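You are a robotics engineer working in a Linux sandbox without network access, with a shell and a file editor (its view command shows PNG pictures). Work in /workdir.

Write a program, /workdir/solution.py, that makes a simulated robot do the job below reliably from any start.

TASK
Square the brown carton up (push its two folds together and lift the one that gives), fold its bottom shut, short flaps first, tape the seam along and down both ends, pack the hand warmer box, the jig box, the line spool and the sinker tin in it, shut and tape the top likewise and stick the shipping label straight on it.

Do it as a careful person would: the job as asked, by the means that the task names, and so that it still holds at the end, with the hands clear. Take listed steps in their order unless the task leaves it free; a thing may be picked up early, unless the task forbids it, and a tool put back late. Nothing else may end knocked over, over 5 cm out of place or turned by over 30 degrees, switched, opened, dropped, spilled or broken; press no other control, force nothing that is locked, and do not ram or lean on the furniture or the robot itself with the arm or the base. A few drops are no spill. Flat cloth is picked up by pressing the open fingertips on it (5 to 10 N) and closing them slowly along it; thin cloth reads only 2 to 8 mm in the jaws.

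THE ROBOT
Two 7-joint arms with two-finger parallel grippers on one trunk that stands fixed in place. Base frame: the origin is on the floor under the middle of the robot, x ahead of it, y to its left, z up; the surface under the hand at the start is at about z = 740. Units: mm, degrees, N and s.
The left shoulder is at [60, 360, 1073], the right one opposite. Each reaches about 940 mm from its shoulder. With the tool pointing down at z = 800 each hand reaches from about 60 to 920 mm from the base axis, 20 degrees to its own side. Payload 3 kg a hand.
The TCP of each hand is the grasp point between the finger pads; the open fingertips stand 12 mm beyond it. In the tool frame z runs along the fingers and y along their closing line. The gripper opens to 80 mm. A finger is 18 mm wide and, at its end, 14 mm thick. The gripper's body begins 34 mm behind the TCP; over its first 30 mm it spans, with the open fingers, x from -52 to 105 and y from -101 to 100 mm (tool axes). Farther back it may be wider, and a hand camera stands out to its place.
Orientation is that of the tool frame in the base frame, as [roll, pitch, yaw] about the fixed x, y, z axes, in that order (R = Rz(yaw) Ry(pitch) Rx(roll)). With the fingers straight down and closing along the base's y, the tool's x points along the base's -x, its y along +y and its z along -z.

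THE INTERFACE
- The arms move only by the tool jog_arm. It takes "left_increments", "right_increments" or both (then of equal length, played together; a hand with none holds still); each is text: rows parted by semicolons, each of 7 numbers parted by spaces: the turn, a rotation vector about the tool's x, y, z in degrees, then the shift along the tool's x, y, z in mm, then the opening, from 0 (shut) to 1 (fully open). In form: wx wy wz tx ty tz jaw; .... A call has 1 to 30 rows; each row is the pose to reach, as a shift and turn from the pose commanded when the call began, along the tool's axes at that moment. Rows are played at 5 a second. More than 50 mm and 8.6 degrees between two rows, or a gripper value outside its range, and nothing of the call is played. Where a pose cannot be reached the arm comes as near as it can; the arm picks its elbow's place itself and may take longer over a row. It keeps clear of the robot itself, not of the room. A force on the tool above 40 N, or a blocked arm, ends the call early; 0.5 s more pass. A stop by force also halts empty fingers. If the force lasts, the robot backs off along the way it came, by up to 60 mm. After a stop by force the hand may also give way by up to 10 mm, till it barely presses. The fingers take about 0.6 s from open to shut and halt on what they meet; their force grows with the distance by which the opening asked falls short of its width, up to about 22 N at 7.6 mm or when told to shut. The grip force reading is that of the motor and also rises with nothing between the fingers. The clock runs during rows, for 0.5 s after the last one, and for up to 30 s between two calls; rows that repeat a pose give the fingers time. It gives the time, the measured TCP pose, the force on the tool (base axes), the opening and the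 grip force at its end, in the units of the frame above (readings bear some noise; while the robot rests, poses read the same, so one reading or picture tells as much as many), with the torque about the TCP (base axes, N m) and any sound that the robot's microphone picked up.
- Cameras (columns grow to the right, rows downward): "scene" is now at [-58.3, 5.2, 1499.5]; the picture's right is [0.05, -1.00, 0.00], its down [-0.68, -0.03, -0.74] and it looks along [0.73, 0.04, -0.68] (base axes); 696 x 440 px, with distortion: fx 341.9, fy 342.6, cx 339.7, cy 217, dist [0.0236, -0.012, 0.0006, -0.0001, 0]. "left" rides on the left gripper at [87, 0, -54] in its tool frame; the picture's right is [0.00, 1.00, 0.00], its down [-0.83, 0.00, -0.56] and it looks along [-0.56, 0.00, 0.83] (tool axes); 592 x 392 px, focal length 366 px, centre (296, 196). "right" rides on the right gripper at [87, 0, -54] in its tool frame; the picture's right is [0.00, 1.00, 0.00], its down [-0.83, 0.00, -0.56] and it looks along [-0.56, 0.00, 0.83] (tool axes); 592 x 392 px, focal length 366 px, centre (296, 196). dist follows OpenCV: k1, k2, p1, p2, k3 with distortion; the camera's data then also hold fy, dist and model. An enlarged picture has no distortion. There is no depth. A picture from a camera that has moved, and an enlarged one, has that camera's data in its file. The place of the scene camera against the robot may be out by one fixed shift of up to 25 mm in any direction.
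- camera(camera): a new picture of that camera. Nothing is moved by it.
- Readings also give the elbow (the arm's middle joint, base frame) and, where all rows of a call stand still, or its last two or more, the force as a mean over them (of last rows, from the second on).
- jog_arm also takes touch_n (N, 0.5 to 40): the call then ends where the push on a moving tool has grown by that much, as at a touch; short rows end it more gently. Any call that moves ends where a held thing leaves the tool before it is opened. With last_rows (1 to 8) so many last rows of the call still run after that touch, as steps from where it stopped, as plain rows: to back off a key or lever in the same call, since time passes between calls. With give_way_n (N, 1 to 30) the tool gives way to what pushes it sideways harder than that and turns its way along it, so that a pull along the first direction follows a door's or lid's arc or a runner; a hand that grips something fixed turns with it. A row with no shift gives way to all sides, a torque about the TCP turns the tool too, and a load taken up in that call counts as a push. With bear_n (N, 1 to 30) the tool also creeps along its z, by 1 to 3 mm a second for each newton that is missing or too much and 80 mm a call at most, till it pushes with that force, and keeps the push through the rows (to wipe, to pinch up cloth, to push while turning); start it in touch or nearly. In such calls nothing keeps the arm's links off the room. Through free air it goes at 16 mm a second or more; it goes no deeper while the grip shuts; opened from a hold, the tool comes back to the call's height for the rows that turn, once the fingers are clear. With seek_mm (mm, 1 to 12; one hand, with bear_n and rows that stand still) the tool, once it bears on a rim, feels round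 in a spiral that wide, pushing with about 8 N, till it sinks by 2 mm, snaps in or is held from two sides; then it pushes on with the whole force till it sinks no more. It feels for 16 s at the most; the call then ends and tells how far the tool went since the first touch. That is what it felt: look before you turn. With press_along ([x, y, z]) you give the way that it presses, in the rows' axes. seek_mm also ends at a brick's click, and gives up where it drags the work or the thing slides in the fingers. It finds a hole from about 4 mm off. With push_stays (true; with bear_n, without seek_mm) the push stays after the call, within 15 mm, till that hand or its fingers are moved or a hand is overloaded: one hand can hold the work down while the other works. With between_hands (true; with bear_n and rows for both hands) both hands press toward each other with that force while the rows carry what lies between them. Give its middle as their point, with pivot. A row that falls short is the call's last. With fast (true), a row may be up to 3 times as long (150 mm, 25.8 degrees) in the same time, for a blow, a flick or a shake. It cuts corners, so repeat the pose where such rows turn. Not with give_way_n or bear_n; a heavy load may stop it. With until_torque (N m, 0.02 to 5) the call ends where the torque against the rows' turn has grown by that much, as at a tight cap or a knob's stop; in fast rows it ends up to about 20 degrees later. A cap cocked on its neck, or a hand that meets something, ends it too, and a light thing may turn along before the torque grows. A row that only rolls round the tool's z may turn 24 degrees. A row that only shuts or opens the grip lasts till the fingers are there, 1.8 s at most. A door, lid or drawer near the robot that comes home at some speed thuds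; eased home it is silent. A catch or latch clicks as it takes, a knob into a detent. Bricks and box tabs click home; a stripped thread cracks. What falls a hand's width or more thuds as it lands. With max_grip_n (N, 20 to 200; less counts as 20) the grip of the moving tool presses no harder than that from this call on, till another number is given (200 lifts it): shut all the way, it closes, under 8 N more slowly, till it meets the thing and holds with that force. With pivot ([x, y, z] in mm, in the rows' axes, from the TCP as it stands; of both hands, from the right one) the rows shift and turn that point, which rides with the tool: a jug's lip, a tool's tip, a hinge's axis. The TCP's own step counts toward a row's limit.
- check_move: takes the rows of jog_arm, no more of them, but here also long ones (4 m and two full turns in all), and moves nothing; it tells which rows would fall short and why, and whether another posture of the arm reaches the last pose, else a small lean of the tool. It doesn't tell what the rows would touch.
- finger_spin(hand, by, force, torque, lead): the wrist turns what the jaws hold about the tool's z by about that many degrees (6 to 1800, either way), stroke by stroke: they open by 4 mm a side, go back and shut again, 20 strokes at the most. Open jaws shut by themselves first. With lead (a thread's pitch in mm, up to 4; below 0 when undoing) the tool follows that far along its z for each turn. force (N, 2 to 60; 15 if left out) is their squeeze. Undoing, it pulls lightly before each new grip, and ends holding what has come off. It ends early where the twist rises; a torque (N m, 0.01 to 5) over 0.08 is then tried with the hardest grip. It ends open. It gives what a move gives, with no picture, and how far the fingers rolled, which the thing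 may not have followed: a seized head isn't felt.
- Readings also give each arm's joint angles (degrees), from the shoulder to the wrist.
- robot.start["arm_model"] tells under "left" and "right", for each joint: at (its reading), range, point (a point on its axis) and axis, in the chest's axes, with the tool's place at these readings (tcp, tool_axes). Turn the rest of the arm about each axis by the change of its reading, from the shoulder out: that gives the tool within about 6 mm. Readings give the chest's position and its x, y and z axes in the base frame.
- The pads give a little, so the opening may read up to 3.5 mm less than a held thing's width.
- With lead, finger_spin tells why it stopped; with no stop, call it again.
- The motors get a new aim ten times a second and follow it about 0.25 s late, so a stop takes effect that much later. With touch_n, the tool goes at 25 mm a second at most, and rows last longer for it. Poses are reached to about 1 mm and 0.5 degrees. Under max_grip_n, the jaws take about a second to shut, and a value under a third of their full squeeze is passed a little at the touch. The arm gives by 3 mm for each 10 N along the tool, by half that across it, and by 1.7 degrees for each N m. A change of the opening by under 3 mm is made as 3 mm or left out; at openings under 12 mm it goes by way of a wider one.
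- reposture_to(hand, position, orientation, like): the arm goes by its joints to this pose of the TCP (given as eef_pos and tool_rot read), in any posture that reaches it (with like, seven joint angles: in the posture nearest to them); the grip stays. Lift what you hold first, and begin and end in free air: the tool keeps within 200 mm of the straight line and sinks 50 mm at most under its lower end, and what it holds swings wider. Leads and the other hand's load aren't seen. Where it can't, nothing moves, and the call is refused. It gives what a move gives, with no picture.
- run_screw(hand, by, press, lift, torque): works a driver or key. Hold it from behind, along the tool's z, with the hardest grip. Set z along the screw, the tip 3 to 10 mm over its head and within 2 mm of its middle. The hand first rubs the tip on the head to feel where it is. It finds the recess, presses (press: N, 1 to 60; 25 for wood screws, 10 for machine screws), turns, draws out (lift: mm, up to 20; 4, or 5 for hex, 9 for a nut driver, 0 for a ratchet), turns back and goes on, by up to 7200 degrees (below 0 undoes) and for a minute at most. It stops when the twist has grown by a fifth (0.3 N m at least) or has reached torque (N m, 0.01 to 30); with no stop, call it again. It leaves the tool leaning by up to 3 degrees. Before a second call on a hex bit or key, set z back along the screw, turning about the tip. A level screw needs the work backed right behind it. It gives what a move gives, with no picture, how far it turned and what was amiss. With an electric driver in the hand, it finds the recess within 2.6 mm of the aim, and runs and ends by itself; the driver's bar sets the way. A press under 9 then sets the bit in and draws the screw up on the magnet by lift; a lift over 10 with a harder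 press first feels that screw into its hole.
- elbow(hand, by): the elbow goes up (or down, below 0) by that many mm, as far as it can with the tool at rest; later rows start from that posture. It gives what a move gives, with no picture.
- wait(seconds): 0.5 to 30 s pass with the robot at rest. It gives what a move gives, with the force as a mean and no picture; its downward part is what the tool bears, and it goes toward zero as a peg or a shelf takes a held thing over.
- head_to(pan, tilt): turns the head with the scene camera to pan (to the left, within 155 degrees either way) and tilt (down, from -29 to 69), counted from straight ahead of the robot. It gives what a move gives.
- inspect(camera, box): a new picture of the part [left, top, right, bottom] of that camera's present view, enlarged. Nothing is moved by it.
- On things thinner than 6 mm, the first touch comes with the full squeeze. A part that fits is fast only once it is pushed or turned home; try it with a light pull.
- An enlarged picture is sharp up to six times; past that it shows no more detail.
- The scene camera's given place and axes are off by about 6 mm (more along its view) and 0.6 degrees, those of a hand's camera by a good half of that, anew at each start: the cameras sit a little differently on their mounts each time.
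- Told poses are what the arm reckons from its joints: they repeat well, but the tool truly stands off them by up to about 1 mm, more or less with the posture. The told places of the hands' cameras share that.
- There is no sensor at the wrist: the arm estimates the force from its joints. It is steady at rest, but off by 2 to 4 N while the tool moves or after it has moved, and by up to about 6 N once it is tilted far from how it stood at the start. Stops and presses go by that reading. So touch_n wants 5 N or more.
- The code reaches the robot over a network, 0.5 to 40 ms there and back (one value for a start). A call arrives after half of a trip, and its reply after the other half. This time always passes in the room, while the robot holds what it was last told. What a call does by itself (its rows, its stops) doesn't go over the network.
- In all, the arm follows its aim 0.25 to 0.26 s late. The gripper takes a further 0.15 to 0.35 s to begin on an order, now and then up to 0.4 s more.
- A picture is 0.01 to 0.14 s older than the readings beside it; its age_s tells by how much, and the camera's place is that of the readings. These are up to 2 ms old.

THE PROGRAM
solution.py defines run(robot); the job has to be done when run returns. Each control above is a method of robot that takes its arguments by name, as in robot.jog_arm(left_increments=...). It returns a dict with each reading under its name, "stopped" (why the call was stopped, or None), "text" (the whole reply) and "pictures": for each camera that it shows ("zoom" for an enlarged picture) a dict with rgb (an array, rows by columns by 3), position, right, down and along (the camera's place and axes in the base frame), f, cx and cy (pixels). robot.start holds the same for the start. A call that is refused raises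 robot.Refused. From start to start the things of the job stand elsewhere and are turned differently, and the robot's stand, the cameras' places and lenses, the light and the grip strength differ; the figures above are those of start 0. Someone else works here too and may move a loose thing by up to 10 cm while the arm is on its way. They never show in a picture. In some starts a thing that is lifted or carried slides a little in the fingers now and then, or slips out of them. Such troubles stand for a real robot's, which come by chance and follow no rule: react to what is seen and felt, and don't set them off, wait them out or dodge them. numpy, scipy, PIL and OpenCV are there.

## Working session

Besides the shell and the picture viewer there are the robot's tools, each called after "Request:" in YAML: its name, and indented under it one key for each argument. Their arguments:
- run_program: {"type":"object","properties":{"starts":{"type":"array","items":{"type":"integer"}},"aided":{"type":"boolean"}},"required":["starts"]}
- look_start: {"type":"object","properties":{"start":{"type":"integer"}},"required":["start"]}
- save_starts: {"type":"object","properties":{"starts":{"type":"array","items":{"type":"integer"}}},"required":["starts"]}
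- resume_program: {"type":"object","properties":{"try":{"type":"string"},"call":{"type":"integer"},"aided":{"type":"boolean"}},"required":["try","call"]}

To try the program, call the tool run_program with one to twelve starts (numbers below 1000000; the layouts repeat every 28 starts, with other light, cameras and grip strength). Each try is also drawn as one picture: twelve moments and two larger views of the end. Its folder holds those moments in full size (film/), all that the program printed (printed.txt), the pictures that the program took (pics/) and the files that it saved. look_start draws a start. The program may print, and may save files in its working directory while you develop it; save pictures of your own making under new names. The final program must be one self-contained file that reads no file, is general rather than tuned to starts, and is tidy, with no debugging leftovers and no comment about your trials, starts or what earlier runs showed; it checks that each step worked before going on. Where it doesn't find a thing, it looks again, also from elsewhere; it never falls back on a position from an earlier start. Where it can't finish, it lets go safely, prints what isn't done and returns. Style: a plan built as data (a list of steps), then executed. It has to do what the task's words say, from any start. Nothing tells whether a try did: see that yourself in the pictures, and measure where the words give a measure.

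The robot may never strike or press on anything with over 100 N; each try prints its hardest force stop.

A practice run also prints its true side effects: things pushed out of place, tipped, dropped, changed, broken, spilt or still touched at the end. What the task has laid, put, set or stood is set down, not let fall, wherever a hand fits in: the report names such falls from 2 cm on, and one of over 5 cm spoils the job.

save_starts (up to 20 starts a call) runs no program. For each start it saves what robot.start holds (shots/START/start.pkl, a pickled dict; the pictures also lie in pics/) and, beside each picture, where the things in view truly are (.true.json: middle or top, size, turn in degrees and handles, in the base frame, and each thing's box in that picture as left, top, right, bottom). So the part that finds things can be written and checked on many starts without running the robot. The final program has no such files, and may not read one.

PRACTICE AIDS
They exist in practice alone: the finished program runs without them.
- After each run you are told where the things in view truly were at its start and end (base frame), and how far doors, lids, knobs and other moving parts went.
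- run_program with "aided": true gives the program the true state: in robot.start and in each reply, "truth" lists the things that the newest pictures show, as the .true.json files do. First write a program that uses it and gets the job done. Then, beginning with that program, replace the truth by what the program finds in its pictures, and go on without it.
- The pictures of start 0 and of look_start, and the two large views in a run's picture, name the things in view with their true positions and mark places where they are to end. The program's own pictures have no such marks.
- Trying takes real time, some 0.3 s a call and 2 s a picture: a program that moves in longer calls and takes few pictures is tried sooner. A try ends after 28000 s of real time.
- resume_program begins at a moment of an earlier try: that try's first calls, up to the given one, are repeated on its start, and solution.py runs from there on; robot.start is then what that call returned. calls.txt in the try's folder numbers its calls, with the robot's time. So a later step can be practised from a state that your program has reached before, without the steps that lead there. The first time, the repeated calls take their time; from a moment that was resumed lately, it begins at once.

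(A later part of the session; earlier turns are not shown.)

```bash
cd /workdir && ls && wc -l src/* && cat src/a_core.py
```

```text
dev
ksearch.py
lay.py
mont.py
pics
runs
shots
solution.py
src
start0
tab.py
util.py
  553 src/a_core.py
  292 src/b_things.py
   26 src/x1.py
   33 src/x2.py
   23 src/x3.py
    8 src/x4.py
   44 src/z_aid.py
  979 total
"""Square up, tape, pack, shut and label a carton with a two-armed robot.

Units are mm, degrees and N, in the robot's base frame. The job is the list PLAN at the end.
"""
import itertools
import math
from typing import NamedTuple

import cv2
import numpy as np
from scipy.optimize import minimize
from scipy.spatial.transform import Rotation

# ---------------------------------------------------------------- geometry

X, Y, Z = np.eye(3)
HANDS = ("left", "right")
TABLE = 740.0


class Trouble(Exception):
    """A step did not go as it should."""


def vec(*values):
    return np.array(values, float)


def unit(v):
    return np.asarray(v, float) / np.linalg.norm(v)


def sind(angle):
    return math.sin(math.radians(angle))


def cosd(angle):
    return math.cos(math.radians(angle))


def wrap(angle, period=360.0):
    return (angle + period / 2) % period - period / 2


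def heading(angle):
    return vec(cosd(angle), sind(angle), 0)


def bearing(v):
    return math.degrees(math.atan2(v[1], v[0]))


def rot(axis, angle):
    return Rotation.from_rotvec(unit(axis) * math.radians(angle)).as_matrix()


def rots(axis, radians):
    return Rotation.from_rotvec(np.outer(radians, axis)).as_matrix()


def angle_between(first, second):
    return math.degrees(Rotation.from_matrix(first.T @ second).magnitude())


def frame(z, x=None, y=None):
    """Axes with the given z and with x (or y) as near as can be to the given one."""
    z = unit(z)
    x = unit(np.cross(y, z) if x is None else x - z * (x @ z))
    return np.column_stack([x, np.cross(z, x), z])


DOWN = frame(-Z, y=Y)


class Pose(NamedTuple):
    """A tool pose; a jaw of None keeps the opening."""
    p: np.ndarray
    R: np.ndarray
    jaw: float = None

    def moved(self, shift):
        return self._replace(p=self.p + shift)

    def raised(self, height):
        return self.moved(Z * height)

    def backed(self, distance):
        return self.moved(-self.R[:, 2] * distance)

    def opened(self, jaw):
        return self._replace(jaw=jaw)


class Box(NamedTuple):
    centre: np.ndarray
    R: np.ndarray
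    half: np.ndarray

    def distance(self, points):
        beyond = np.abs((points - self.centre) @ self.R) - self.half
        return np.linalg.norm(np.maximum(beyond, 0), axis=-1)

    def corners(self):
        signs = np.array(list(itertools.product((-1, 1), repeat=3)))
        return self.centre + (signs * self.half) @ self.R.T


def standing_box(xy, yaw, length, width, height):
    return Box(vec(xy[0], xy[1], TABLE + height / 2), rot(Z, yaw), vec(length, width, height) / 2)


def between(start, end, step, turn):
    """Poses from start (left out) to end, at most step and turn apart."""
    spin = Rotation.from_matrix(start.R.T @ end.R).as_rotvec()
    count = max(1, math.ceil(np.linalg.norm(end.p - start.p) / step),
                math.ceil(math.degrees(np.linalg.norm(spin)) / turn))
    jaw = start.jaw if end.jaw is None else end.jaw
    return [Pose(start.p + (end.p - start.p) * k,
                 start.R @ Rotation.from_rotvec(spin * k).as_matrix(), jaw)
            for k in np.arange(1, count + 1) / count]


# ---------------------------------------------------------------- the arms as a model

LIMITS = np.array([[-164, 164], [-99, 99], [-164, 164], [6, 174],
                   [-164, 164], [-33, 179], [-209, 119]], float)


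def rod(start, end, radius):
    """A row of balls (x, y, z, radius)."""
    count = int(math.dist(start, end) / radius) + 2
    return np.column_stack([np.linspace(start, end, count), np.full(count, radius)])


LINK_BALLS = [
    rod((0, 0, 120), (0, 0, 316), 65),
    np.vstack([rod((0, -50, 0), (0, 50, 0), 62), rod((-82.5, 0, 60), (-82.5, 0, 270), 56)]),
    np.vstack([rod((0, 0, -110), (0, 0, 0), 62), rod((0, -40, 0), (0, 40, 0), 52)]),
    np.vstack([rod((0, 0, 0), (-88, 0, 0), 52), rod((-88, 0, -35), (-88, 0, 55), 48)])]
LINK_COUNT = sum(map(len, LINK_BALLS))


def hand_balls(jaw):
    side = 40 * jaw + 7
    return np.vstack([
        rod((0, -80, -55), (0, 80, -55), 23), rod((0, -75, -85), (0, 75, -85), 26),
        rod((30, 0, -70), (88, 0, -64), 19), rod((-36, 0, -58), (-36, 0, -70), 18),
        rod((0, side, -30), (0, side, 3), 10), rod((0, -side, -30), (0, -side, 3), 10)])


def placed(balls, p, R):
    return np.column_stack([p + balls[:, :3] @ R.T, balls[:, 3]])


class Arm:
    """Kinematics of one arm; joint angles come in rows of seven."""

    def __init__(self, hand):
        self.side = 1 if hand == "right" else -1
        self.signs = vec(self.side, 1, self.side, 1, self.side, 1, self.side)
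        self.shoulder = vec(60, -360 * self.side, 1073)

    def chain(self, joints):
        """Frames of the upper arm, the forearm, the two wrist links and the tool."""
        q = np.radians(np.atleast_2d(joints)) * self.signs
        shoulder = np.tile(self.shoulder, (len(q), 1))
        upper = rots(Z, q[:, 0]) @ rots(Y, q[:, 1]) @ rots(Z, q[:, 2])
        elbow = shoulder + upper @ vec(82.5, 0, 316)
        fore = upper @ rots(Y, q[:, 3])
        wrist = elbow + fore @ vec(-82.5, 0, 384)
        rolled = fore @ rots(Z, q[:, 4])
        bent = rolled @ rots(Y, q[:, 5])
        return [(shoulder, upper), (elbow, fore), (wrist, rolled), (wrist, bent),
                (wrist + bent @ vec(-88, 0, 207), bent @ rots(Z, q[:, 6]))]

    def tool(self, joints):
        p, R = self.chain(joints)[-1]
        return Pose(p[0], R[0])

    def balls(self, joints, tool_balls):
        """Centres (postures x balls x 3) and radii of balls that cover the arm."""
        parts = LINK_BALLS + [tool_balls]
        centres = [p[:, None] + part[:, :3] @ R.transpose(0, 2, 1)
                   for (p, R), part in zip(self.chain(joints), parts)]
        return np.concatenate(centres, 1), np.concatenate([part[:, 3] for part in parts])

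    def ease(self, joints):
        """Degrees left to a joint limit, a stretched arm, a straight wrist or a low elbow."""
        q = np.atleast_2d(joints)
        (shoulder, _), (elbow, _), (wrist, _) = self.chain(q)[:3]
        along = wrist - shoulder
        along /= np.linalg.norm(along, axis=1)[:, None]
        out, up = elbow - shoulder, Z - along * along[:, 2:]
        swivel = np.degrees(np.arctan2((np.cross(up, out) * along).sum(1), (up * out).sum(1)))
        swivel *= self.side
        return np.min([np.minimum(q - LIMITS[:, 0], LIMITS[:, 1] - q).min(1), q[:, 3] - 30,
                       q[:, 5] * 1.3 + 2, (95 - swivel) * 0.6, (swivel + 65) * 0.6], axis=0)

    def postures(self, pose, step=3):
        """All the joint angles that reach a pose, in steps of the last joint."""
        q7 = np.radians(np.arange(*LIMITS[6], step)) * self.side
        bent = pose.R @ rots(Z, -q7)
        reach = pose.p - bent @ vec(-88, 0, 207) - self.shoulder
        a, b = math.hypot(82.5, 316), math.hypot(82.5, 384)
        with np.errstate(invalid="ignore"):
            q4 = np.arccos(((reach ** 2).sum(1) - a * a - b * b) / (2 * a * b))
            q4 += math.atan2(82.5, 316) + math.atan2(82.5, 384)
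            across = 82.5 * np.cos(q4) - 316 * np.sin(q4) - 82.5
            ahead = 82.5 * np.sin(q4) + 316 * np.cos(q4) + 384
            seen = np.einsum("nji,nj->ni", bent, reach)
            q5 = np.arcsin(-seen[:, 1] / across)
        keep = np.tile(np.flatnonzero(np.isfinite(q5)), 2)
        if not len(keep):
            return np.zeros((0, 7))
        q5 = np.where(np.arange(len(keep)) < len(keep) / 2, q5[keep], np.pi - q5[keep])
        q4, q7, seen = q4[keep], q7[keep], seen[keep]
        q6 = np.arctan2(across[keep] * np.cos(q5), ahead[keep]) - np.arctan2(seen[:, 0], seen[:, 2])
        upper = bent[keep] @ rots(Y, -q6) @ rots(Z, -q5) @ rots(Y, -q4)
        q1 = np.arctan2(upper[:, 1, 2], upper[:, 0, 2])
        q2 = np.arccos(np.clip(upper[:, 2, 2], -1, 1))
        q3 = np.arctan2(upper[:, 2, 1], -upper[:, 2, 0])
        back = np.abs(q1) > np.pi / 2
        q = np.degrees([q1 + np.pi * back, np.where(back, -q2, q2), q3 + np.pi * back, q4, q5, q6])
        q = np.column_stack([wrap(q.T), np.degrees(q7)]) * self.signs
        return q[self.ease(q) > 0]

    def follow(self, joints, poses):
        """Tracks (postures x poses x 7) of least joint motion through poses, and their misses."""
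        q = np.array(np.atleast_2d(joints), float)
        tracks, miss = [q], np.zeros(len(q))
        for start, end in zip(poses, poses[1:]):
            for pose in between(start, end, 20, 5) + [end]:
                (shoulder, upper), (elbow, fore), (wrist, rolled), (_, bent), (p, R) = self.chain(q)
                turn = np.radians(q[:, 0]) * self.side
                axes = np.stack([np.tile(Z, (len(q), 1)),
                                 np.column_stack([-np.sin(turn), np.cos(turn), 0 * turn]),
                                 upper[:, :, 2], fore[:, :, 1], fore[:, :, 2], rolled[:, :, 1],
                                 bent[:, :, 2]], 1) * self.signs[:, None]
                levers = p[:, None] - np.stack([shoulder] * 3 + [elbow, wrist, wrist, p], 1)
                jac = np.concatenate([np.cross(axes, levers) / 300, axes], 2)
                spin = Rotation.from_matrix(pose.R @ R.transpose(0, 2, 1)).as_rotvec()
                error = np.concatenate([(pose.p - p) / 300, spin], 1)
                normal = jac.transpose(0, 2, 1) @ jac + 1e-3 * np.eye(6)
                q = q + np.degrees(jac @ np.linalg.solve(normal, error[..., None]))[..., 0]
            miss = np.maximum(miss, np.abs(error).max(1) * 300)
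            tracks.append(q)
        return np.stack(tracks, 1), miss


ARMS = {hand: Arm(hand) for hand in HANDS}
ROOM = [Box(vec(-90, 0, 1000), np.eye(3), vec(130, 150, 620)),
        Box(vec(1400, 0, 1200), np.eye(3), vec(270, 2000, 800)),
        Box(vec(900, 1030, 500), np.eye(3), vec(500, 500, 450)),
        Box(vec(900, -1500, 500), np.eye(3), vec(500, 500, 450))]


def other(hand):
    return HANDS[hand == "left"]


def clearances(centres, radii, boxes):
    """Gaps (... x obstacles) from sets of balls to the table and to each box."""
    gaps = [centres[..., 2] - TABLE] + [box.distance(centres) for box in boxes]
    return np.stack([(gap - radii).min(-1) for gap in gaps], -1)


def ball_gap(first, first_radii, second, second_radii):
    squares = ((first ** 2).sum(-1)[..., None] + (second ** 2).sum(-1)[..., None, :]
               - 2 * first @ np.swapaxes(second, -1, -2))
    return (np.sqrt(np.maximum(squares, 0)) - first_radii[:, None] - second_radii).min((-1, -2))


def joint_line(start, end, step=3.0):
    return np.linspace(start, end, int(np.abs(end - start).max() / step) + 2)


def search_path(start, goal, free, rng):
    """A list of postures joined by free lines in joint space, or None."""
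    trees = [([start], [None]), ([goal], [None])]

    def grow(tree, target, reach):
        nodes, parents = tree
        near = int(np.linalg.norm(np.array(nodes) - target, axis=1).argmin())
        way = target - nodes[near]
        node = nodes[near] + way * min(1, reach / max(np.abs(way).max(), 1e-9))
        if not free(nodes[near], node):
            return False
        nodes.append(node)
        parents.append(near)
        return True

    def branch(tree):
        index, way = len(tree[0]) - 1, []
        while index is not None:
            way.append(tree[0][index])
            index = tree[1][index]
        return way

    for attempt in range(1500):
        grown, joined = trees[attempt % 2], trees[1 - attempt % 2]
        target = start + (goal - start) * rng.random() + rng.normal(0, 15 + attempt / 25, 7)
        target = np.clip(target, LIMITS[:, 0] + 8, LIMITS[:, 1] - 8)
        if grow(grown, target, 40) and grow(joined, grown[0][-1], 400):
            way = branch(trees[0])[::-1] + branch(trees[1])[1:]
            break
    else:
        return None
    short = [start]
    while len(way) > 1:
        way = way[next(k for k in range(len(way) - 1, 0, -1) if k == 1 or free(way[0], way[k])):]
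        short.append(way[0])
    return short


# ---------------------------------------------------------------- moving the robot

class Mover:
    """Plays poses on the robot, and plans postures and free paths among known obstacles."""

    def __init__(self, robot):
        self.robot = robot
        self.last = robot.start
        self.heard = []
        self.obstacles = {}
        self.load = dict.fromkeys(HANDS)
        self.aim = {hand: self.measured(hand).opened(min(1.0, self.gap(hand) / 80)) for hand in HANDS}
        self.rng = np.random.default_rng(0)

    def measured(self, hand):
        R = Rotation.from_euler("xyz", self.last[hand + "_tool_rot"], degrees=True).as_matrix()
        return Pose(vec(*self.last[hand + "_eef_pos"]), R)

    def joints(self, hand):
        return vec(*self.last[hand + "_joint angles"])

    def force(self, hand):
        return vec(*self.last[hand + "_contact_force"])

    def gap(self, hand):
        return self.last[hand + "_finger_gap"]

    def note(self, reply):
        self.last = reply
        self.heard += [line for line in reply["text"].split("\n") if line.startswith("heard")]

    def settle(self, hands):
        for hand in hands:
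            self.aim[hand] = self.measured(hand).opened(self.aim[hand].jaw)

    def wait(self, seconds):
        self.note(self.robot.wait(seconds=seconds))

    def move(self, step=45, turn=8, touch=None, **ways):
        """Moves hands through their poses, in step with each other; True if a touch ended it."""
        rows = {hand: [] for hand in ways}
        reached = {hand: self.aim[hand] for hand in ways}
        for poses in zip(*ways.values()):
            legs = {hand: between(reached[hand], pose, step, turn) for hand, pose in zip(ways, poses)}
            count = max(map(len, legs.values()))
            for hand, leg in legs.items():
                rows[hand] += leg + leg[-1:] * (count - len(leg))
                reached[hand] = leg[-1]
        for first in range(0, len(rows[next(iter(ways))]), 30):
            if self.play({hand: way[first:first + 30] for hand, way in rows.items()}, touch):
                return True
        return False

    def play(self, rows, touch):
        request = {} if touch is None else {"touch_n": touch}
        for hand, way in rows.items():
            p, R, _ = self.aim[hand]
            numbers = [[*Rotation.from_matrix(R.T @ row.R).as_rotvec(degrees=True),
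                        *R.T @ (row.p - p), row.jaw] for row in way]
            request[hand + "_increments"] = "; ".join(
                " ".join("%.3f" % number for number in row) for row in numbers)
        self.note(self.robot.jog_arm(**request))
        for hand, way in rows.items():
            self.aim[hand] = way[-1]
        stopped = self.last["stopped"]
        if stopped and "as much as was asked" in stopped:
            self.settle(rows)
            return True
        if stopped:
            self.settle(HANDS if "limit" in stopped else rows)
            raise Trouble(stopped.split("(the")[0])
        for hand in rows:
            slack = 8 + 0.6 * np.linalg.norm(self.force(hand))
            measured = self.measured(hand)
            if (np.linalg.norm(measured.p - self.aim[hand].p) > slack
                    or angle_between(measured.R, self.aim[hand].R) > 6):
                self.settle([hand])
                raise Trouble("the %s hand fell short of its pose" % hand)
        return False

    def shift(self, hand, by, **options):
        return self.move(**{hand: [self.aim[hand].moved(by)]}, **options)

    def grip(self, **jaws):
        """Sets openings and gives the fingers their time."""
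        if any(self.aim[hand].jaw != jaw for hand, jaw in jaws.items()):
            self.move(**{hand: [self.aim[hand].opened(jaw)] * 4 for hand, jaw in jaws.items()})

    def boxes(self, ignore=()):
        return ROOM + [box for name, boxes in self.obstacles.items() if name not in ignore
                       for box in boxes]

    def tool_balls(self, hand, jaw=None):
        balls = hand_balls(self.aim[hand].jaw if jaw is None else jaw)
        return balls if self.load[hand] is None else np.vstack([balls, self.load[hand]])

    def body(self, hand, joints=None):
        joints = self.joints(hand) if joints is None else joints
        return ARMS[hand].balls(joints, self.tool_balls(hand))

    def tracks(self, hand, poses, keep=8):
        """The best few joint tracks through poses, as (worth, margin, track)."""
        arm = ARMS[hand]
        starts = arm.postures(poses[0])
        if not len(starts):
            return []
        tracks, miss = arm.follow(starts, poses)
        flat = tracks.reshape(-1, 7)
        centres, radii = arm.balls(flat, hand_balls(0))
        room = clearances(centres[:, :LINK_COUNT], radii[:LINK_COUNT], self.boxes()).min(-1)
        margin = np.minimum(arm.ease(flat), room - 5).reshape(len(starts), -1).min(1)
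        margin -= np.maximum(miss - 3, 0) * 5
        worth = (np.minimum(margin, 22) + 0.15 * margin
                 - 0.025 * np.abs(starts - self.joints(hand)).max(1))
        return [(worth[k], margin[k], tracks[k]) for k in np.argsort(-worth)[:keep]]

    def choose(self, **ways):
        """Margin and first postures for hands that are to pass through their poses together."""
        options = {hand: self.tracks(hand, poses, 14) for hand, poses in ways.items()}
        bodies = {hand: [self.body(hand, track) for _, _, track in found]
                  for hand, found in options.items()}
        best = (-math.inf, -math.inf, None)
        for picks in itertools.product(*(range(len(found)) for found in options.values())):
            chosen = {hand: options[hand][k] for hand, k in zip(ways, picks)}
            worth = sum(option[0] for option in chosen.values())
            margin = min(option[1] for option in chosen.values())
            if len(ways) == 2:
                (first, first_radii), (second, second_radii) = (
                    bodies[hand][k] for hand, k in zip(ways, picks))
                links = slice(LINK_COUNT)
                apart = min(ball_gap(first[:, links], first_radii[links], second, second_radii).min(),
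                            ball_gap(first, first_radii, second[:, links], second_radii[links]).min())
                apart -= 35
                worth, margin = worth + min(apart, 25), min(margin, apart)
            if worth > best[0]:
                best = (worth, margin, {hand: option[2][0] for hand, option in chosen.items()})
        return best[1:]

    def path(self, hand, goal):
        """A short free path to a posture, or None."""
        start, boxes = self.joints(hand), self.boxes()
        others, other_radii = self.body(other(hand))

        def gaps(joints):
            centres, radii = self.body(hand, joints)
            apart = ball_gap(centres, radii, others[0], other_radii) - 30
            ahead = centres[:, LINK_COUNT:, 0].min(1) - 150
            return np.column_stack([clearances(centres, radii, boxes), apart, ahead])

        ends = gaps([start, goal])
        need = np.minimum(ends, 45) - 3

        def free(first, second):
            line = joint_line(first, second)
            away = np.stack([np.abs(line - end).max(1) for end in (start, goal)])
            allowed = np.minimum(need[:, None] + 0.7 * np.maximum(away - 6, 0)[..., None], 42)
            return bool((gaps(line) >= allowed.min(0)).all())

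        def length(way):
            joints = np.vstack([joint_line(a, b) for a, b in zip(way, way[1:])])
            tool = ARMS[hand].chain(joints)[-1][0]
            return 10 * len(joints) + np.linalg.norm(np.diff(tool, axis=0), axis=1).sum()

        if ends[1, -2] < -12:
            return None
        if free(start, goal):
            return [start, goal]
        ways = [search_path(start, goal, free, self.rng) for _ in range(4)]
        return min((way for way in ways if way), key=length, default=None)

    def travel(self, hand, goal):
        """Takes an arm to a posture through free air; False if there is no way."""
        for _ in range(3):
            way = self.path(hand, goal)
            if way is None:
                return False
            try:
                for first, second in zip(way, way[1:]):
                    for joints in joint_line(first, second, 50)[1:]:
                        self.reposture(hand, joints)
                return True
            except self.robot.Refused:
                continue
        return False

    def reposture(self, hand, joints):
        pose = ARMS[hand].tool(joints)
        self.note(self.robot.reposture_to(
            hand=hand, position=pose.p.tolist(), like=joints.tolist(),
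            orientation=Rotation.from_matrix(pose.R).as_euler("xyz", degrees=True).tolist()))
        self.aim[hand] = pose.opened(self.aim[hand].jaw)
        if self.last["stopped"]:
            self.settle([hand])
            raise Trouble(self.last["stopped"].split("(the")[0])

    def park(self, *hands):
        """Takes arms out to their own sides, clear of the work and of the head's view."""
        for hand in hands + hands[:-1]:
            pose = Pose(vec(430, -560 * ARMS[hand].side, 1130), DOWN)
            if np.linalg.norm(self.aim[hand].p - pose.p) > 5:
                self.travel(hand, self.choose(**{hand: [pose]})[1][hand])

    def begin(self, **ways):
        """Brings hands to their first poses, in postures from which the others can be reached."""
        margin, postures = self.choose(**ways)
        if margin < -8:
            raise Trouble("the poses are out of reach")
        self.grip(**{hand: poses[0].jaw for hand, poses in ways.items() if poses[0].jaw is not None})
        for hand, goal in postures.items():
            if not self.travel(hand, goal):
                self.park(other(hand))
                if not self.travel(hand, goal):
                    raise Trouble("there is no free way for the %s hand" % hand)
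        for hand, poses in ways.items():
            if np.linalg.norm(self.aim[hand].p - poses[0].p) > 1:
                if not self.travel(hand, postures[hand]):
                    raise Trouble("there is no free way for the %s hand" % hand)

    def perform(self, script, ready=False):
        """Plays a script: a list of dicts, each the arguments of a move, or a wait."""
        if not ready:
            self.begin(**outline(script))
            script = script[1:]
        for line in script:
            if "wait" in line:
                self.wait(line["wait"])
            else:
                self.move(**line)


def outline(script):
    """A few poses of each hand that stand for a script; its first line holds the first poses."""
    ways = {hand: list(poses) for hand, poses in script[0].items()}
    for line in script[1:]:
        count = max(len(line.get(hand, ())) for hand in HANDS)
        for k in sorted({round(k) for k in np.linspace(0, count - 1, 2 + count // 4)} if count else ()):
            for hand, way in ways.items():
                way.append(line[hand][k] if hand in line else way[-1])
    return ways
```

```bash
cd /workdir && cat src/b_things.py src/z_aid.py src/x4.py
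```

```text
# ---------------------------------------------------------------- the things and their sizes

HALF_LENGTH, HALF_WIDTH = 103.5, 78.5
LONG_CREASE, SHORT_CREASE, FLAP = 51.0, 47.0, 76.0
LYING, INVERTED, UPRIGHT = TABLE + 78.5, TABLE + 126.0, TABLE + 54.0
LABEL_HEIGHT, LABEL_LENGTH, LABEL_WIDTH = TABLE + 75.0, 114.0, 76.0


class Spot(NamedTuple):
    """Where a thing is: its middle and its turn about the vertical."""
    p: np.ndarray
    yaw: float

    @property
    def along(self):
        return heading(self.yaw)

    @property
    def across(self):
        return heading(self.yaw - 90)

    def at(self, along=0.0, across=0.0, up=0.0):
        return self.p + self.along * along + self.across * across + Z * up

    def level(self, z):
        return self._replace(p=vec(self.p[0], self.p[1], z))

    def toward(self, end, share):
        return Spot(self.p + (end.p - self.p) * share, self.yaw + (end.yaw - self.yaw) * share)


class Item(NamedTuple):
    length: float
    width: float
    height: float
    round: bool


ITEMS = {"hand warmer box": Item(80, 52, 34, False), "jig box": Item(85, 50, 26, False),
         "line spool": Item(54, 54, 24, True), "sinker tin": Item(49, 49, 28, True)}

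# The tape gun's frame: x from the handle to the roller, z along the roller's axis.
ROLLER, ROLLER_RADIUS = vec(141.5, -50.5, 0), 12.0
GUN_GRASP = Pose(vec(-48, -16, 8), frame(vec(sind(32), 0, -cosd(32)), y=-Y))
GUN_BALLS = np.vstack([rod((-140, -16, 0), (-20, -16, 0), 19), rod((100, -28, 0), ROLLER, 22),
                       [(37 + 28 * cosd(a), 7.5 + 28 * sind(a), 0, 30) for a in range(0, 360, 45)]])


def gun_boxes(gun):
    parts = [(-87, -16, 0, 134, 24, 46), (120, -35, 0, 68, 56, 58)]
    parts += [(37, 7.5, turn, 102, 44, 58) for turn in (0, 45, 90, 135)]
    return [standing_box(gun.at(x, -y), gun.yaw + turn, *size) for x, y, turn, *size in parts]


def feeder_boxes(label):
    return [standing_box(label.at(26), label.yaw, 118, 120, 75),
            Box(label.p, rot(Z, label.yaw), vec(LABEL_LENGTH, LABEL_WIDTH, 2) / 2)]


def flat_box(flat):
    return standing_box(flat.at(-75), flat.yaw, 354, 254, 12)


def lying_box(carton):
    return standing_box(carton.p, carton.yaw, 207, 254, 157)


def carton_box(carton, flaps=FLAP, spread=0.0):
    height = carton.p[2] + LONG_CREASE + flaps - TABLE
    return standing_box(carton.p, carton.yaw, 207 + 2 * spread, 157 + 2 * spread, height)


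# ---------------------------------------------------------------- scripts of poses

def together(pairs, **options):
    left, right = zip(*pairs)
    return dict(left=list(left), right=list(right), **options)


def fold_block(flat, offset, lean, back=0.0, up=0.0):
    """The left fingertips on the table against the flat carton's left fold."""
    R = frame(-Z * cosd(lean) - flat.along * sind(lean), x=flat.along)
    tip = flat.at(102 + back, offset, 4 + up + 18 * (sind(lean) - sind(12)))
    return Pose(tip - R @ vec(-9, 0, 12), R, 0.75)


def fold_lift(flat, offset, angle, back=0.0, up=0.0):
    """The right hand's outer pad on the right fold, as that swings up about its crease."""
    R = frame(-Z * cosd(10) + flat.along * sind(10), y=flat.along)
    lower = np.interp(angle, [15, 30, 55, 75, 90], [0, 4, 7, 12, 14])
    tip = flat.at(-100 - 150 * cosd(angle) - back, offset, 9.2 + 150 * sind(angle) - lower + up)
    return Pose(tip - R @ vec(0, -40, 12), R, 1.0)


def approach_folds(flat, offset):
    def both(up):
        return fold_block(flat, offset, 12, 8, up), fold_lift(flat, offset, 0, 10, up)
    return [together([both(110)]), together([both(15)]), together([both(0)], step=6),
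            dict(left=[fold_block(flat, offset, 12)], step=4)]


def raise_fold(flat, pushed, offset):
    """Swings the walls past square and holds them, so that they stay square when let go."""
    def both(angle):
        lean = np.interp(angle, [30, 70], [12, 25])
        return (fold_block(flat, offset, lean, max(0, angle - 78) * 1.3, max(0, angle - 95) * 3),
                lift(angle))

    def lift(angle, **options):
        return fold_lift(pushed, offset, angle, **options)
    return [together([both(a) for a in np.linspace(0, 12, 9)]),
            together([both(a) for a in np.linspace(12, 105, 17)[1:]]),
            dict(left=[fold_block(flat, offset, 25, 130, 200)]),
            dict(right=[lift(a) for a in np.linspace(105, 138, 6)]), dict(wait=25),
            dict(right=[lift(a) for a in np.linspace(138, 80, 10)] + [lift(80, back=10, up=70)])]


def stand_script(start, end):
    """Pinches the upper long flap of the lying carton and stands it with that end up."""
    def held(share, up, jaw=0.0):
        carton, pitch = start.toward(end, share), 90 * share
        out = -carton.across * cosd(pitch) + Z * sind(pitch)
        side = carton.across * sind(pitch) + Z * cosd(pitch)
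        R = frame(-out * cosd(20) - carton.along * sind(20), x=-carton.along)
        crease = carton.p + side * 76.75 + out * LONG_CREASE + Z * up
        sag = rot(carton.along, 3 * share)
        return Pose(crease + sag @ out * 60, sag @ R, jaw)
    near = held(0, 0, 0.5)
    swing = [held(s, 40 + 30 * math.sin(math.pi * s)) for s in np.linspace(0, 1, 16)]
    return [dict(right=[near.moved(Z * 40 - start.across * 70)]),
            dict(right=[near.moved(-start.across * 45), near], step=15),
            dict(right=[held(0, 0)] * 4), dict(right=[held(0, 40)], step=8), dict(right=swing),
            dict(right=[held(1, 12)], step=10), dict(right=[held(1, -1)], step=3),
            dict(right=[held(1, -1, 0.4)] * 4), dict(right=[held(1, 70, 0.4)])]


def tumble_script(start, end):
    """Takes the inverted carton between the fingertips of both hands and lays it on its side."""
    def both(share, half, up=0.0):
        carton = start.toward(end, share)._replace(yaw=start.toward(end, min(1, 2 * share)).yaw)
        roll = rot(carton.along, 90 * share)
        middle = carton.p + roll @ (Z * 15 - carton.across * 35) + Z * up
        lean = roll @ (carton.across * sind(65) - Z * cosd(65))
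        poses = []
        for push, tilt in ((-carton.along, 2), (carton.along, 11)):
            R = frame(push * cosd(tilt) + lean * sind(tilt), x=-lean)
            poses.append(Pose(middle - push * half - R @ vec(9, 0, 12), R, 0.4))
        return poses
    swing = [both(s, 98, 15 + 50 * math.sin(math.pi * s)) for s in np.linspace(0, 1, 16)]
    return [together([both(0, 145, 40)]), together([both(0, 130)]), together([both(0, 110)], step=8),
            together([both(0, 98)], step=3), together([both(0, 98, 15)], step=8), together(swing),
            together([both(1, 98)], step=4), together([both(1, 115)], step=5),
            together([both(1, 145, 30), both(1, 150, 130)])]


def on_flap(crease, inward, angle, radius, R, gap):
    """Open jaws with the inner finger on the outside of a flap; angles count inward."""
    edge = inward * sind(angle) + Z * cosd(angle)
    normal = Z * sind(angle) - inward * cosd(angle)
    inner = R[:, 1] * np.sign(R[:, 1] @ inward)
    reach = np.interp(angle, [-40, -10], [16, 0])
    lowest = min((R @ vec(x, 0, 12 - reach) + inner * y) @ normal for x in (-9, 9) for y in (40, 54))
    tip = R[:, 2] * (12 - reach) + inner * (40 + 14 * np.clip(0.5 - 2.5 * (inner @ normal), 0, 1))
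    radius = np.interp(angle, [-25, 0], [FLAP, radius])
    sideways = np.cross(edge, normal)
    return Pose(crease + edge * (radius - tip @ edge) + normal * (3.5 + gap - lowest)
                - sideways * (tip @ sideways), R, 1.0)


def short_flaps_script(carton, first=0.0):
    """Folds the short flaps well past flat and holds them, so that they spring back to flat."""
    def both(angle, gap=0.0, up=0.0):
        lean = np.interp(angle, [-40, 0, 60, 100, 145], [12, 20, 25, 22, 6])
        return [on_flap(carton.at(100 * side, 0, SHORT_CREASE + up), -carton.along * side, angle,
                        np.interp(angle, [0, 90], [44, 42]),
                        frame(-carton.along * side * sind(lean) - Z * cosd(lean), y=carton.along), gap)
                for side in (1, -1)]
    return [together([both(first, 20, 70)]),
            together([both(first, 15)] + [both(a) for a in np.arange(first - 6, 151, 6)]),
            dict(wait=20),
            together([both(a) for a in np.linspace(150, 75, 8)] + [both(75, 20, 80)])]


def leaning_apart(carton, side):
    """Tool axes over a long flap; the two hands lean away from each other along the seam."""
    down = -carton.across * side * sind(10) - Z * cosd(10)
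    return frame(down * cosd(30) - carton.along * side * sind(30), x=carton.along * side)


def long_flaps_script(carton, first=0.0):
    """Folds the long flaps, the far one with the left hand."""
    def both(angle, gap=0.0, up=0.0):
        return [on_flap(carton.at(2 * side, 75 * side, LONG_CREASE + up), -carton.across * side, angle,
                        np.interp(angle, [0, 90], [56, 50]), leaning_apart(carton, side), gap)
                for side in (1, -1)]
    return [together([both(first, 20, 70)]),
            together([both(first, 15)] + [both(a) for a in np.linspace(first - 6, 94, 26)]),
            dict(wait=25),
            together([both(a) for a in np.linspace(94, 45, 6)] + [both(45, 20, 70)])]


def spread_script(carton, long, most):
    """Bends a pair of flaps outward from inside, so that a hand can reach down between them."""
    def both(angle, gap=0.0, up=0.0):
        poses = []
        for side in (1, -1):
            if long:
                out, R = carton.across * side, leaning_apart(carton, side)
                apart = np.interp(angle, [0, 40], [16, 0])
                crease = carton.at(apart * side, 75 * side, LONG_CREASE + up)
            else:
                out, crease = carton.along * side, carton.at(100 * side, 0, SHORT_CREASE + up)
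                R = frame(-Z * cosd(12) - out * sind(12), x=out)
            edge, normal = out * sind(angle) + Z * cosd(angle), Z * sind(angle) - out * cosd(angle)
            lowest = min((R @ vec(x, y, 0)) @ normal for x in (-9, 9) for y in (-14, 14))
            poses.append(Pose(crease + edge * 56 + normal * (gap - lowest) - R[:, 2] * 12, R, 0.0))
        return poses
    return [together([both(0, 10, 70)]), together([both(0, 10)], step=20),
            together([both(a) for a in np.linspace(-5, most, 16)]), dict(wait=12),
            together([both(a) for a in np.linspace(most, 20, 6)] + [both(20, 0, 90)])]


def top_press(carton, along, across, R, jaw, up=0.0):
    """The lowest corner of the fingertips at a place on the shut carton."""
    lowest = min((R @ vec(x, y, 0))[2] for x in (-9, 9) for y in (-14, 14))
    return Pose(carton.at(along, across, 53 + up - lowest) - R[:, 2] * 12, R, jaw)


def seam_hold(carton, up):
    """Open jaws across the seam, a finger on each long flap."""
    R = frame(-Z * cosd(16) - carton.along * sind(16), x=carton.along)
    return top_press(carton, 62, 0, R, 0.6, up)


def side_hold(carton, up):
    """Shut fingers on the far long flap, beside the roller's track."""
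    down = (-Z * cosd(30) - carton.along * sind(30)) * cosd(34) - carton.across * sind(34)
    return top_press(carton, 65, 57, frame(down, x=carton.across), 0.0, up)


def gun_pose(carton, grasp, along, up, lean, push=(0.0, 0.0)):
    """The hand's pose for a place of the roller's axis over the seam, pressed on by push."""
    R = frame(np.cross(Z, carton.along), x=carton.along * sind(lean) - Z * cosd(lean))
    lever = R @ (ROLLER - grasp.p)
    force = carton.along * push[0] + Z * push[1]
    give = force * 0.22 + np.cross(np.cross(lever, force), lever) * 2.97e-5
    return Pose(carton.at(along, 0, 53 + up) - lever + give, R @ grasp.R, 0.0)


END, TAIL, FIRST_LEAN, LAST_LEAN = HALF_LENGTH + ROLLER_RADIUS, -48.0, -5.0, -62.0


def tape_start_script(carton, grasp):
    def gun(*place):
        return gun_pose(carton, grasp, *place)
    return [dict(left=[seam_hold(carton, 90)], right=[gun(-END - 45, TAIL + 20, FIRST_LEAN)]),
            dict(left=[seam_hold(carton, 10)], step=15), dict(left=[seam_hold(carton, -6)], step=4),
            dict(right=[gun(-END - 18, TAIL, FIRST_LEAN)], step=20),
            dict(right=[gun(-END, TAIL, FIRST_LEAN, (6, 0))], step=4)]


def tape_run_script(carton, grasp):
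    """Rolls up one end, along the seam and down the other end, then tips the blade in."""
    def gun(*place):
        return gun_pose(carton, grasp, *place)

    def corner(side, angle, lean):
        out = side * sind(angle), cosd(angle)
        return gun(side * HALF_LENGTH + ROLLER_RADIUS * out[0], ROLLER_RADIUS * out[1], lean,
                   (-3.5 * out[0], -3.5 * out[1]))
    first = [gun(-END, z, FIRST_LEAN, (5, 0)) for z in np.linspace(TAIL, -4, 8)]
    first += [corner(-1, a, FIRST_LEAN) for a in np.linspace(90, 0, 7)]
    first += [gun(s, ROLLER_RADIUS, FIRST_LEAN, (0, -8)) for s in np.linspace(-98, -50, 8)]
    seam = [gun(s, ROLLER_RADIUS, np.interp(s, [-50, 100], [FIRST_LEAN, LAST_LEAN]), (0, -7))
            for s in np.linspace(-50, 100, 22)]
    last = [corner(1, a, LAST_LEAN) for a in np.linspace(0, 90, 7)]
    last += [gun(END, z, LAST_LEAN, (-5, 0)) for z in np.linspace(-5, TAIL, 8)]
    return [dict(right=first),
            dict(left=[seam_hold(carton, 25)], step=10), dict(left=[side_hold(carton, 25)]),
            dict(left=[side_hold(carton, 8)], step=8), dict(left=[side_hold(carton, -9)], step=3),
            dict(right=seam), dict(right=last),
            dict(right=[gun(END, TAIL, lean, (-4, 0)) for lean in (-52, -44, -38)], turn=2),
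            dict(right=[gun(END + 35, TAIL, -45)], step=5),
            dict(left=[side_hold(carton, 30).moved(carton.across * 10),
                       side_hold(carton, 130).moved(carton.across * 70)])]


def gun_grasp_pose(gun, grasp=GUN_GRASP):
    R = rot(Z, gun.yaw)
    return Pose(gun.p + R @ grasp.p, R @ grasp.R)


# ---- development only
class Log:
    STD=('time','left_','right_','left joints','right joints','chest','head pan','stops so far')
    def __init__(s,robot):
        s._r=robot; s.start=robot.start; s.Refused=robot.Refused; s.f=open('log.txt','w'); s.n=0; s.truth={}; s.see(robot.start)
    def see(s,r):
        if 'truth' in r:
            t=r['truth']; t=t['things'] if isinstance(t,dict) else t
            s.truth.update({x['name']:x for x in t}); s.now={x['name']:x for x in t}
    def say(s,*a): s.f.write('# '+' '.join(str(x) for x in a)+'\n'); s.f.flush()
    def __getattr__(s,k):
        fn=getattr(s._r,k)
        def call(**kw):
            try: r=fn(**kw)
            except s.Refused as e:
                s.say('REFUSED',k,str(e)[:200]); raise
            s.n+=k not in('camera','inspect'); s.see(r)
            f=lambda v,k=1:','.join('%.0f'%(x*k) for x in v)
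            st=' '.join('%s %s F%s g%.0f'%(h[0].upper(),f(r[h+'_eef_pos']),f(r[h+'_contact_force']),r[h+'_finger_gap']) for h in ('left','right')) if 'left_eef_pos' in r else ''
            ex=''
            if k=='reposture_to': ex='%s q%s d%.0f'%(kw['hand'][0],f(kw['like']),np.abs(vec(*r[kw['hand']+'_joint angles'])-kw['like']).max())
            elif k=='jog_arm': ex=' '.join('%s%d q%s'%(h[0],kw[h+'_increments'].count(';')+1,f(r[h+'_joint angles'])) for h in HANDS if h+'_increments' in kw)
            else: ex=str(kw)
            s.f.write('%d t%.0f %s %s | %s | %s\n'%(s.n,r.get('time',0),k[:3],ex,st,' / '.join(l for l in r['text'].split('\n') if not l.startswith(s.STD))[:260])); s.f.flush()
            return r
        return call
def st(m,tag=''):
    r=m.last; f=lambda v,k=1:','.join('%.0f'%(x*k) for x in v)
    print(tag,'#%d'%m.robot.n,*['%s %s F%s g%.1f'%(h[0].upper(),f(r[h+'_eef_pos']),f(r[h+'_contact_force']),r[h+'_finger_gap']) for h in HANDS],*[h[7:] for h in m.heard]); m.heard.clear()
def angles(T):
    out=[]
    for k,v in T.items():
        if 'now' in v and abs(v['now'])>1.5 and 'wall' not in k: out.append('%s=%.0f'%(''.join(w[0] for w in k.split()[2:]),v['now']))
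    if 'brown carton inside' in T: out.append('in=%d,%d,%d/%d'%(*T['brown carton inside'].get('top'),T['brown carton inside'].get('yaw')))
    return ' '.join(sorted(out))
def dproj(pic,P):
    d=np.asarray(P,float)-vec(*pic['position']); z=d@vec(*pic['along'])
    return pic['cx']+pic['f']*(d@vec(*pic['right']))/z,pic['cy']+pic['f']*(d@vec(*pic['down']))/z
def peek(m,P,half=200):
    if not hasattr(m,'pic0'): m.pic0=m.robot.camera(camera='scene')['pictures']['scene']
    pic=m.pic0; u,v=dproj(pic,P); w=half*pic['f']/np.linalg.norm(P-vec(*pic['position'])); h=w*.64
    m.robot.inspect(camera='scene',box=[int(u-w),int(v-h),int(u+w),int(v+h)]); return m.robot.now
def run(robot):
    m=Mover(Log(robot)); c=Spot(vec(641,-81,UPRIGHT),121); gun=Spot(vec(749,-461,769),6)
    m.obstacles={'feeder':feeder_boxes(Spot(vec(851,89,815),-10)),'carton':[carton_box(c,56,30)],'gun':gun_boxes(gun)}
    def show(tag): st(m,tag); print('  ',angles(peek(m,c.p+Z*50)))
    s=spread_script(c,True,90); m.perform(s[:3]); st(m,'spread'); m.perform(s[3:],True); m.park('left','right'); show('spread')
    m.wait(30); show('later')
    s=short_flaps_script(c,-45); m.perform(s[:2]); st(m,'in'); m.perform(s[2:],True); m.park('left','right'); show('short')
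    s=long_flaps_script(c,-55); m.perform(s[:2]); st(m,'in'); m.perform(s[2:],True); m.park('left','right'); show('long')
```

Request:
resume_program:
  try: "048_start6"
  call: 153
  aided: true

```text
start 6: the program ran to its end; ended at 529 s after 43 calls; force stops 0; side effects: parcel sinkers was dropped, not set down; sinker tin was let fall 11 cm into its place; picture: runs/050_start6/film.png
truly, at the start (base frame, mm): hand warmer box middle [706.0, 147.0, 757.0], turned -56.0 degrees; brown carton inside top [655.0, -125.0, 818.0], turned -90.0 degrees; jig box middle [605.0, 282.0, 753.0], turned 141.0 degrees; line spool middle [577.0, 178.0, 752.0], turned -171.0 degrees; sinker tin middle [710.0, 272.0, 754.0], turned -8.0 degrees; shipping label middle [851.0, 89.0, 815.0], turned -100.0 degrees; brown carton back bottom flap middle [611.0, -275.0, 751.0], turned to 0.0 degrees (shut 90.0, open 0.0); brown carton front bottom flap middle [611.0, -125.0, 742.0], turned to 0.0 degrees (shut 90.0, open 0.0); brown carton left bottom flap middle [615.0, -100.0, 748.0], turned to 0.0 degrees (shut 90.0, open 0.0); brown carton back wall middle [700.0, -275.0, 751.0], turned to 178.0 degrees (shut 90.0, open 0.0); brown carton left wall middle [700.0, -100.0, 748.0], turned to 2.0 degrees (shut 90.0, open 0.0); brown carton back top flap middle [789.0, -275.0, 751.0], turned to 0.0 degrees (shut 90.0, open 0.0); brown carton left top flap middle [785.0, -100.0, 748.0], turned to 0.0 degrees (shut 90.0, open 0.0); brown carton front top flap middle [789.0, -125.0, 742.0], turned to 0.0 degrees (shut 90.0, open 0.0); blue tape gun middle [749.0, -461.0, 769.0], turned 6.0 degrees
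truly, at the end (base frame, mm): brown carton middle [714.0, -55.0, 792.0], turned -71.0 degrees; hand warmer box middle [717.0, 164.0, 757.0], turned -55.0 degrees; jig box middle [605.0, 282.0, 753.0], turned 141.0 degrees; line spool middle [577.0, 178.0, 752.0], turned -171.0 degrees; shipping label middle [851.0, 90.0, 815.0], turned -100.0 degrees
truly, parts that move: brown carton back bottom flap turns from 90 (shut) to 0 (open) degrees: 0 at the start, 0 to 90 on the way, 90 at the end; brown carton front bottom flap turns from 90 (shut) to 0 (open) degrees: 0 at the start, 0 to 90.1 on the way, 90 at the end; brown carton left bottom flap turns from 90 (shut) to 0 (open) degrees: 0 at the start, 0 to 89.8 on the way, 89.7 at the end; brown carton back wall turns from 90 (shut) to 0 (open) degrees: 178 at the start, 90.5 to 178 on the way, 90.5 at the end; brown carton left wall turns from 90 (shut) to 0 (open) degrees: 2 at the start, 2 to 89.5 on the way, 89.5 at the end; brown carton back top flap turns from 90 (shut) to 0 (open) degrees: 0 at the start, -88.1 to 88.2 on the way, 51.9 at the end; brown carton left top flap turns from 90 (shut) to 0 (open) degrees: 0 at the start, -42.4 to 135.7 on the way, 87.4 at the end; brown carton front top flap turns from 90 (shut) to 0 (open) degrees: 0 at the start, -87.6 to 87.6 on the way, 51.4 at the end
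spread #4 L 751,-8,864 F-4,-0,2 g0.0 R 531,-154,864 F4,4,4 g0.0
spread #10 L 431,560,1130 F-1,2,0 g0.0 R 430,-561,1130 F-0,1,0 g0.0
   
later #11 L 431,560,1130 F-1,2,0 g0.0 R 430,-560,1130 F-0,1,0 g0.0
   
in #18 L 584,16,818 F3,-2,6 g80.1 R 699,-177,816 F-1,5,1 g80.1
short #24 L 430,559,1130 F1,2,0 g79.4 R 430,-560,1130 F1,1,-1 g80.1
   
in #31 L 694,-40,855 F3,4,4 g79.4 R 589,-122,854 F-2,-0,4 g79.8
long #38 L 431,559,1130 F-1,0,-0 g79.4 R 430,-560,1130 F0,2,-0 g80.1
```

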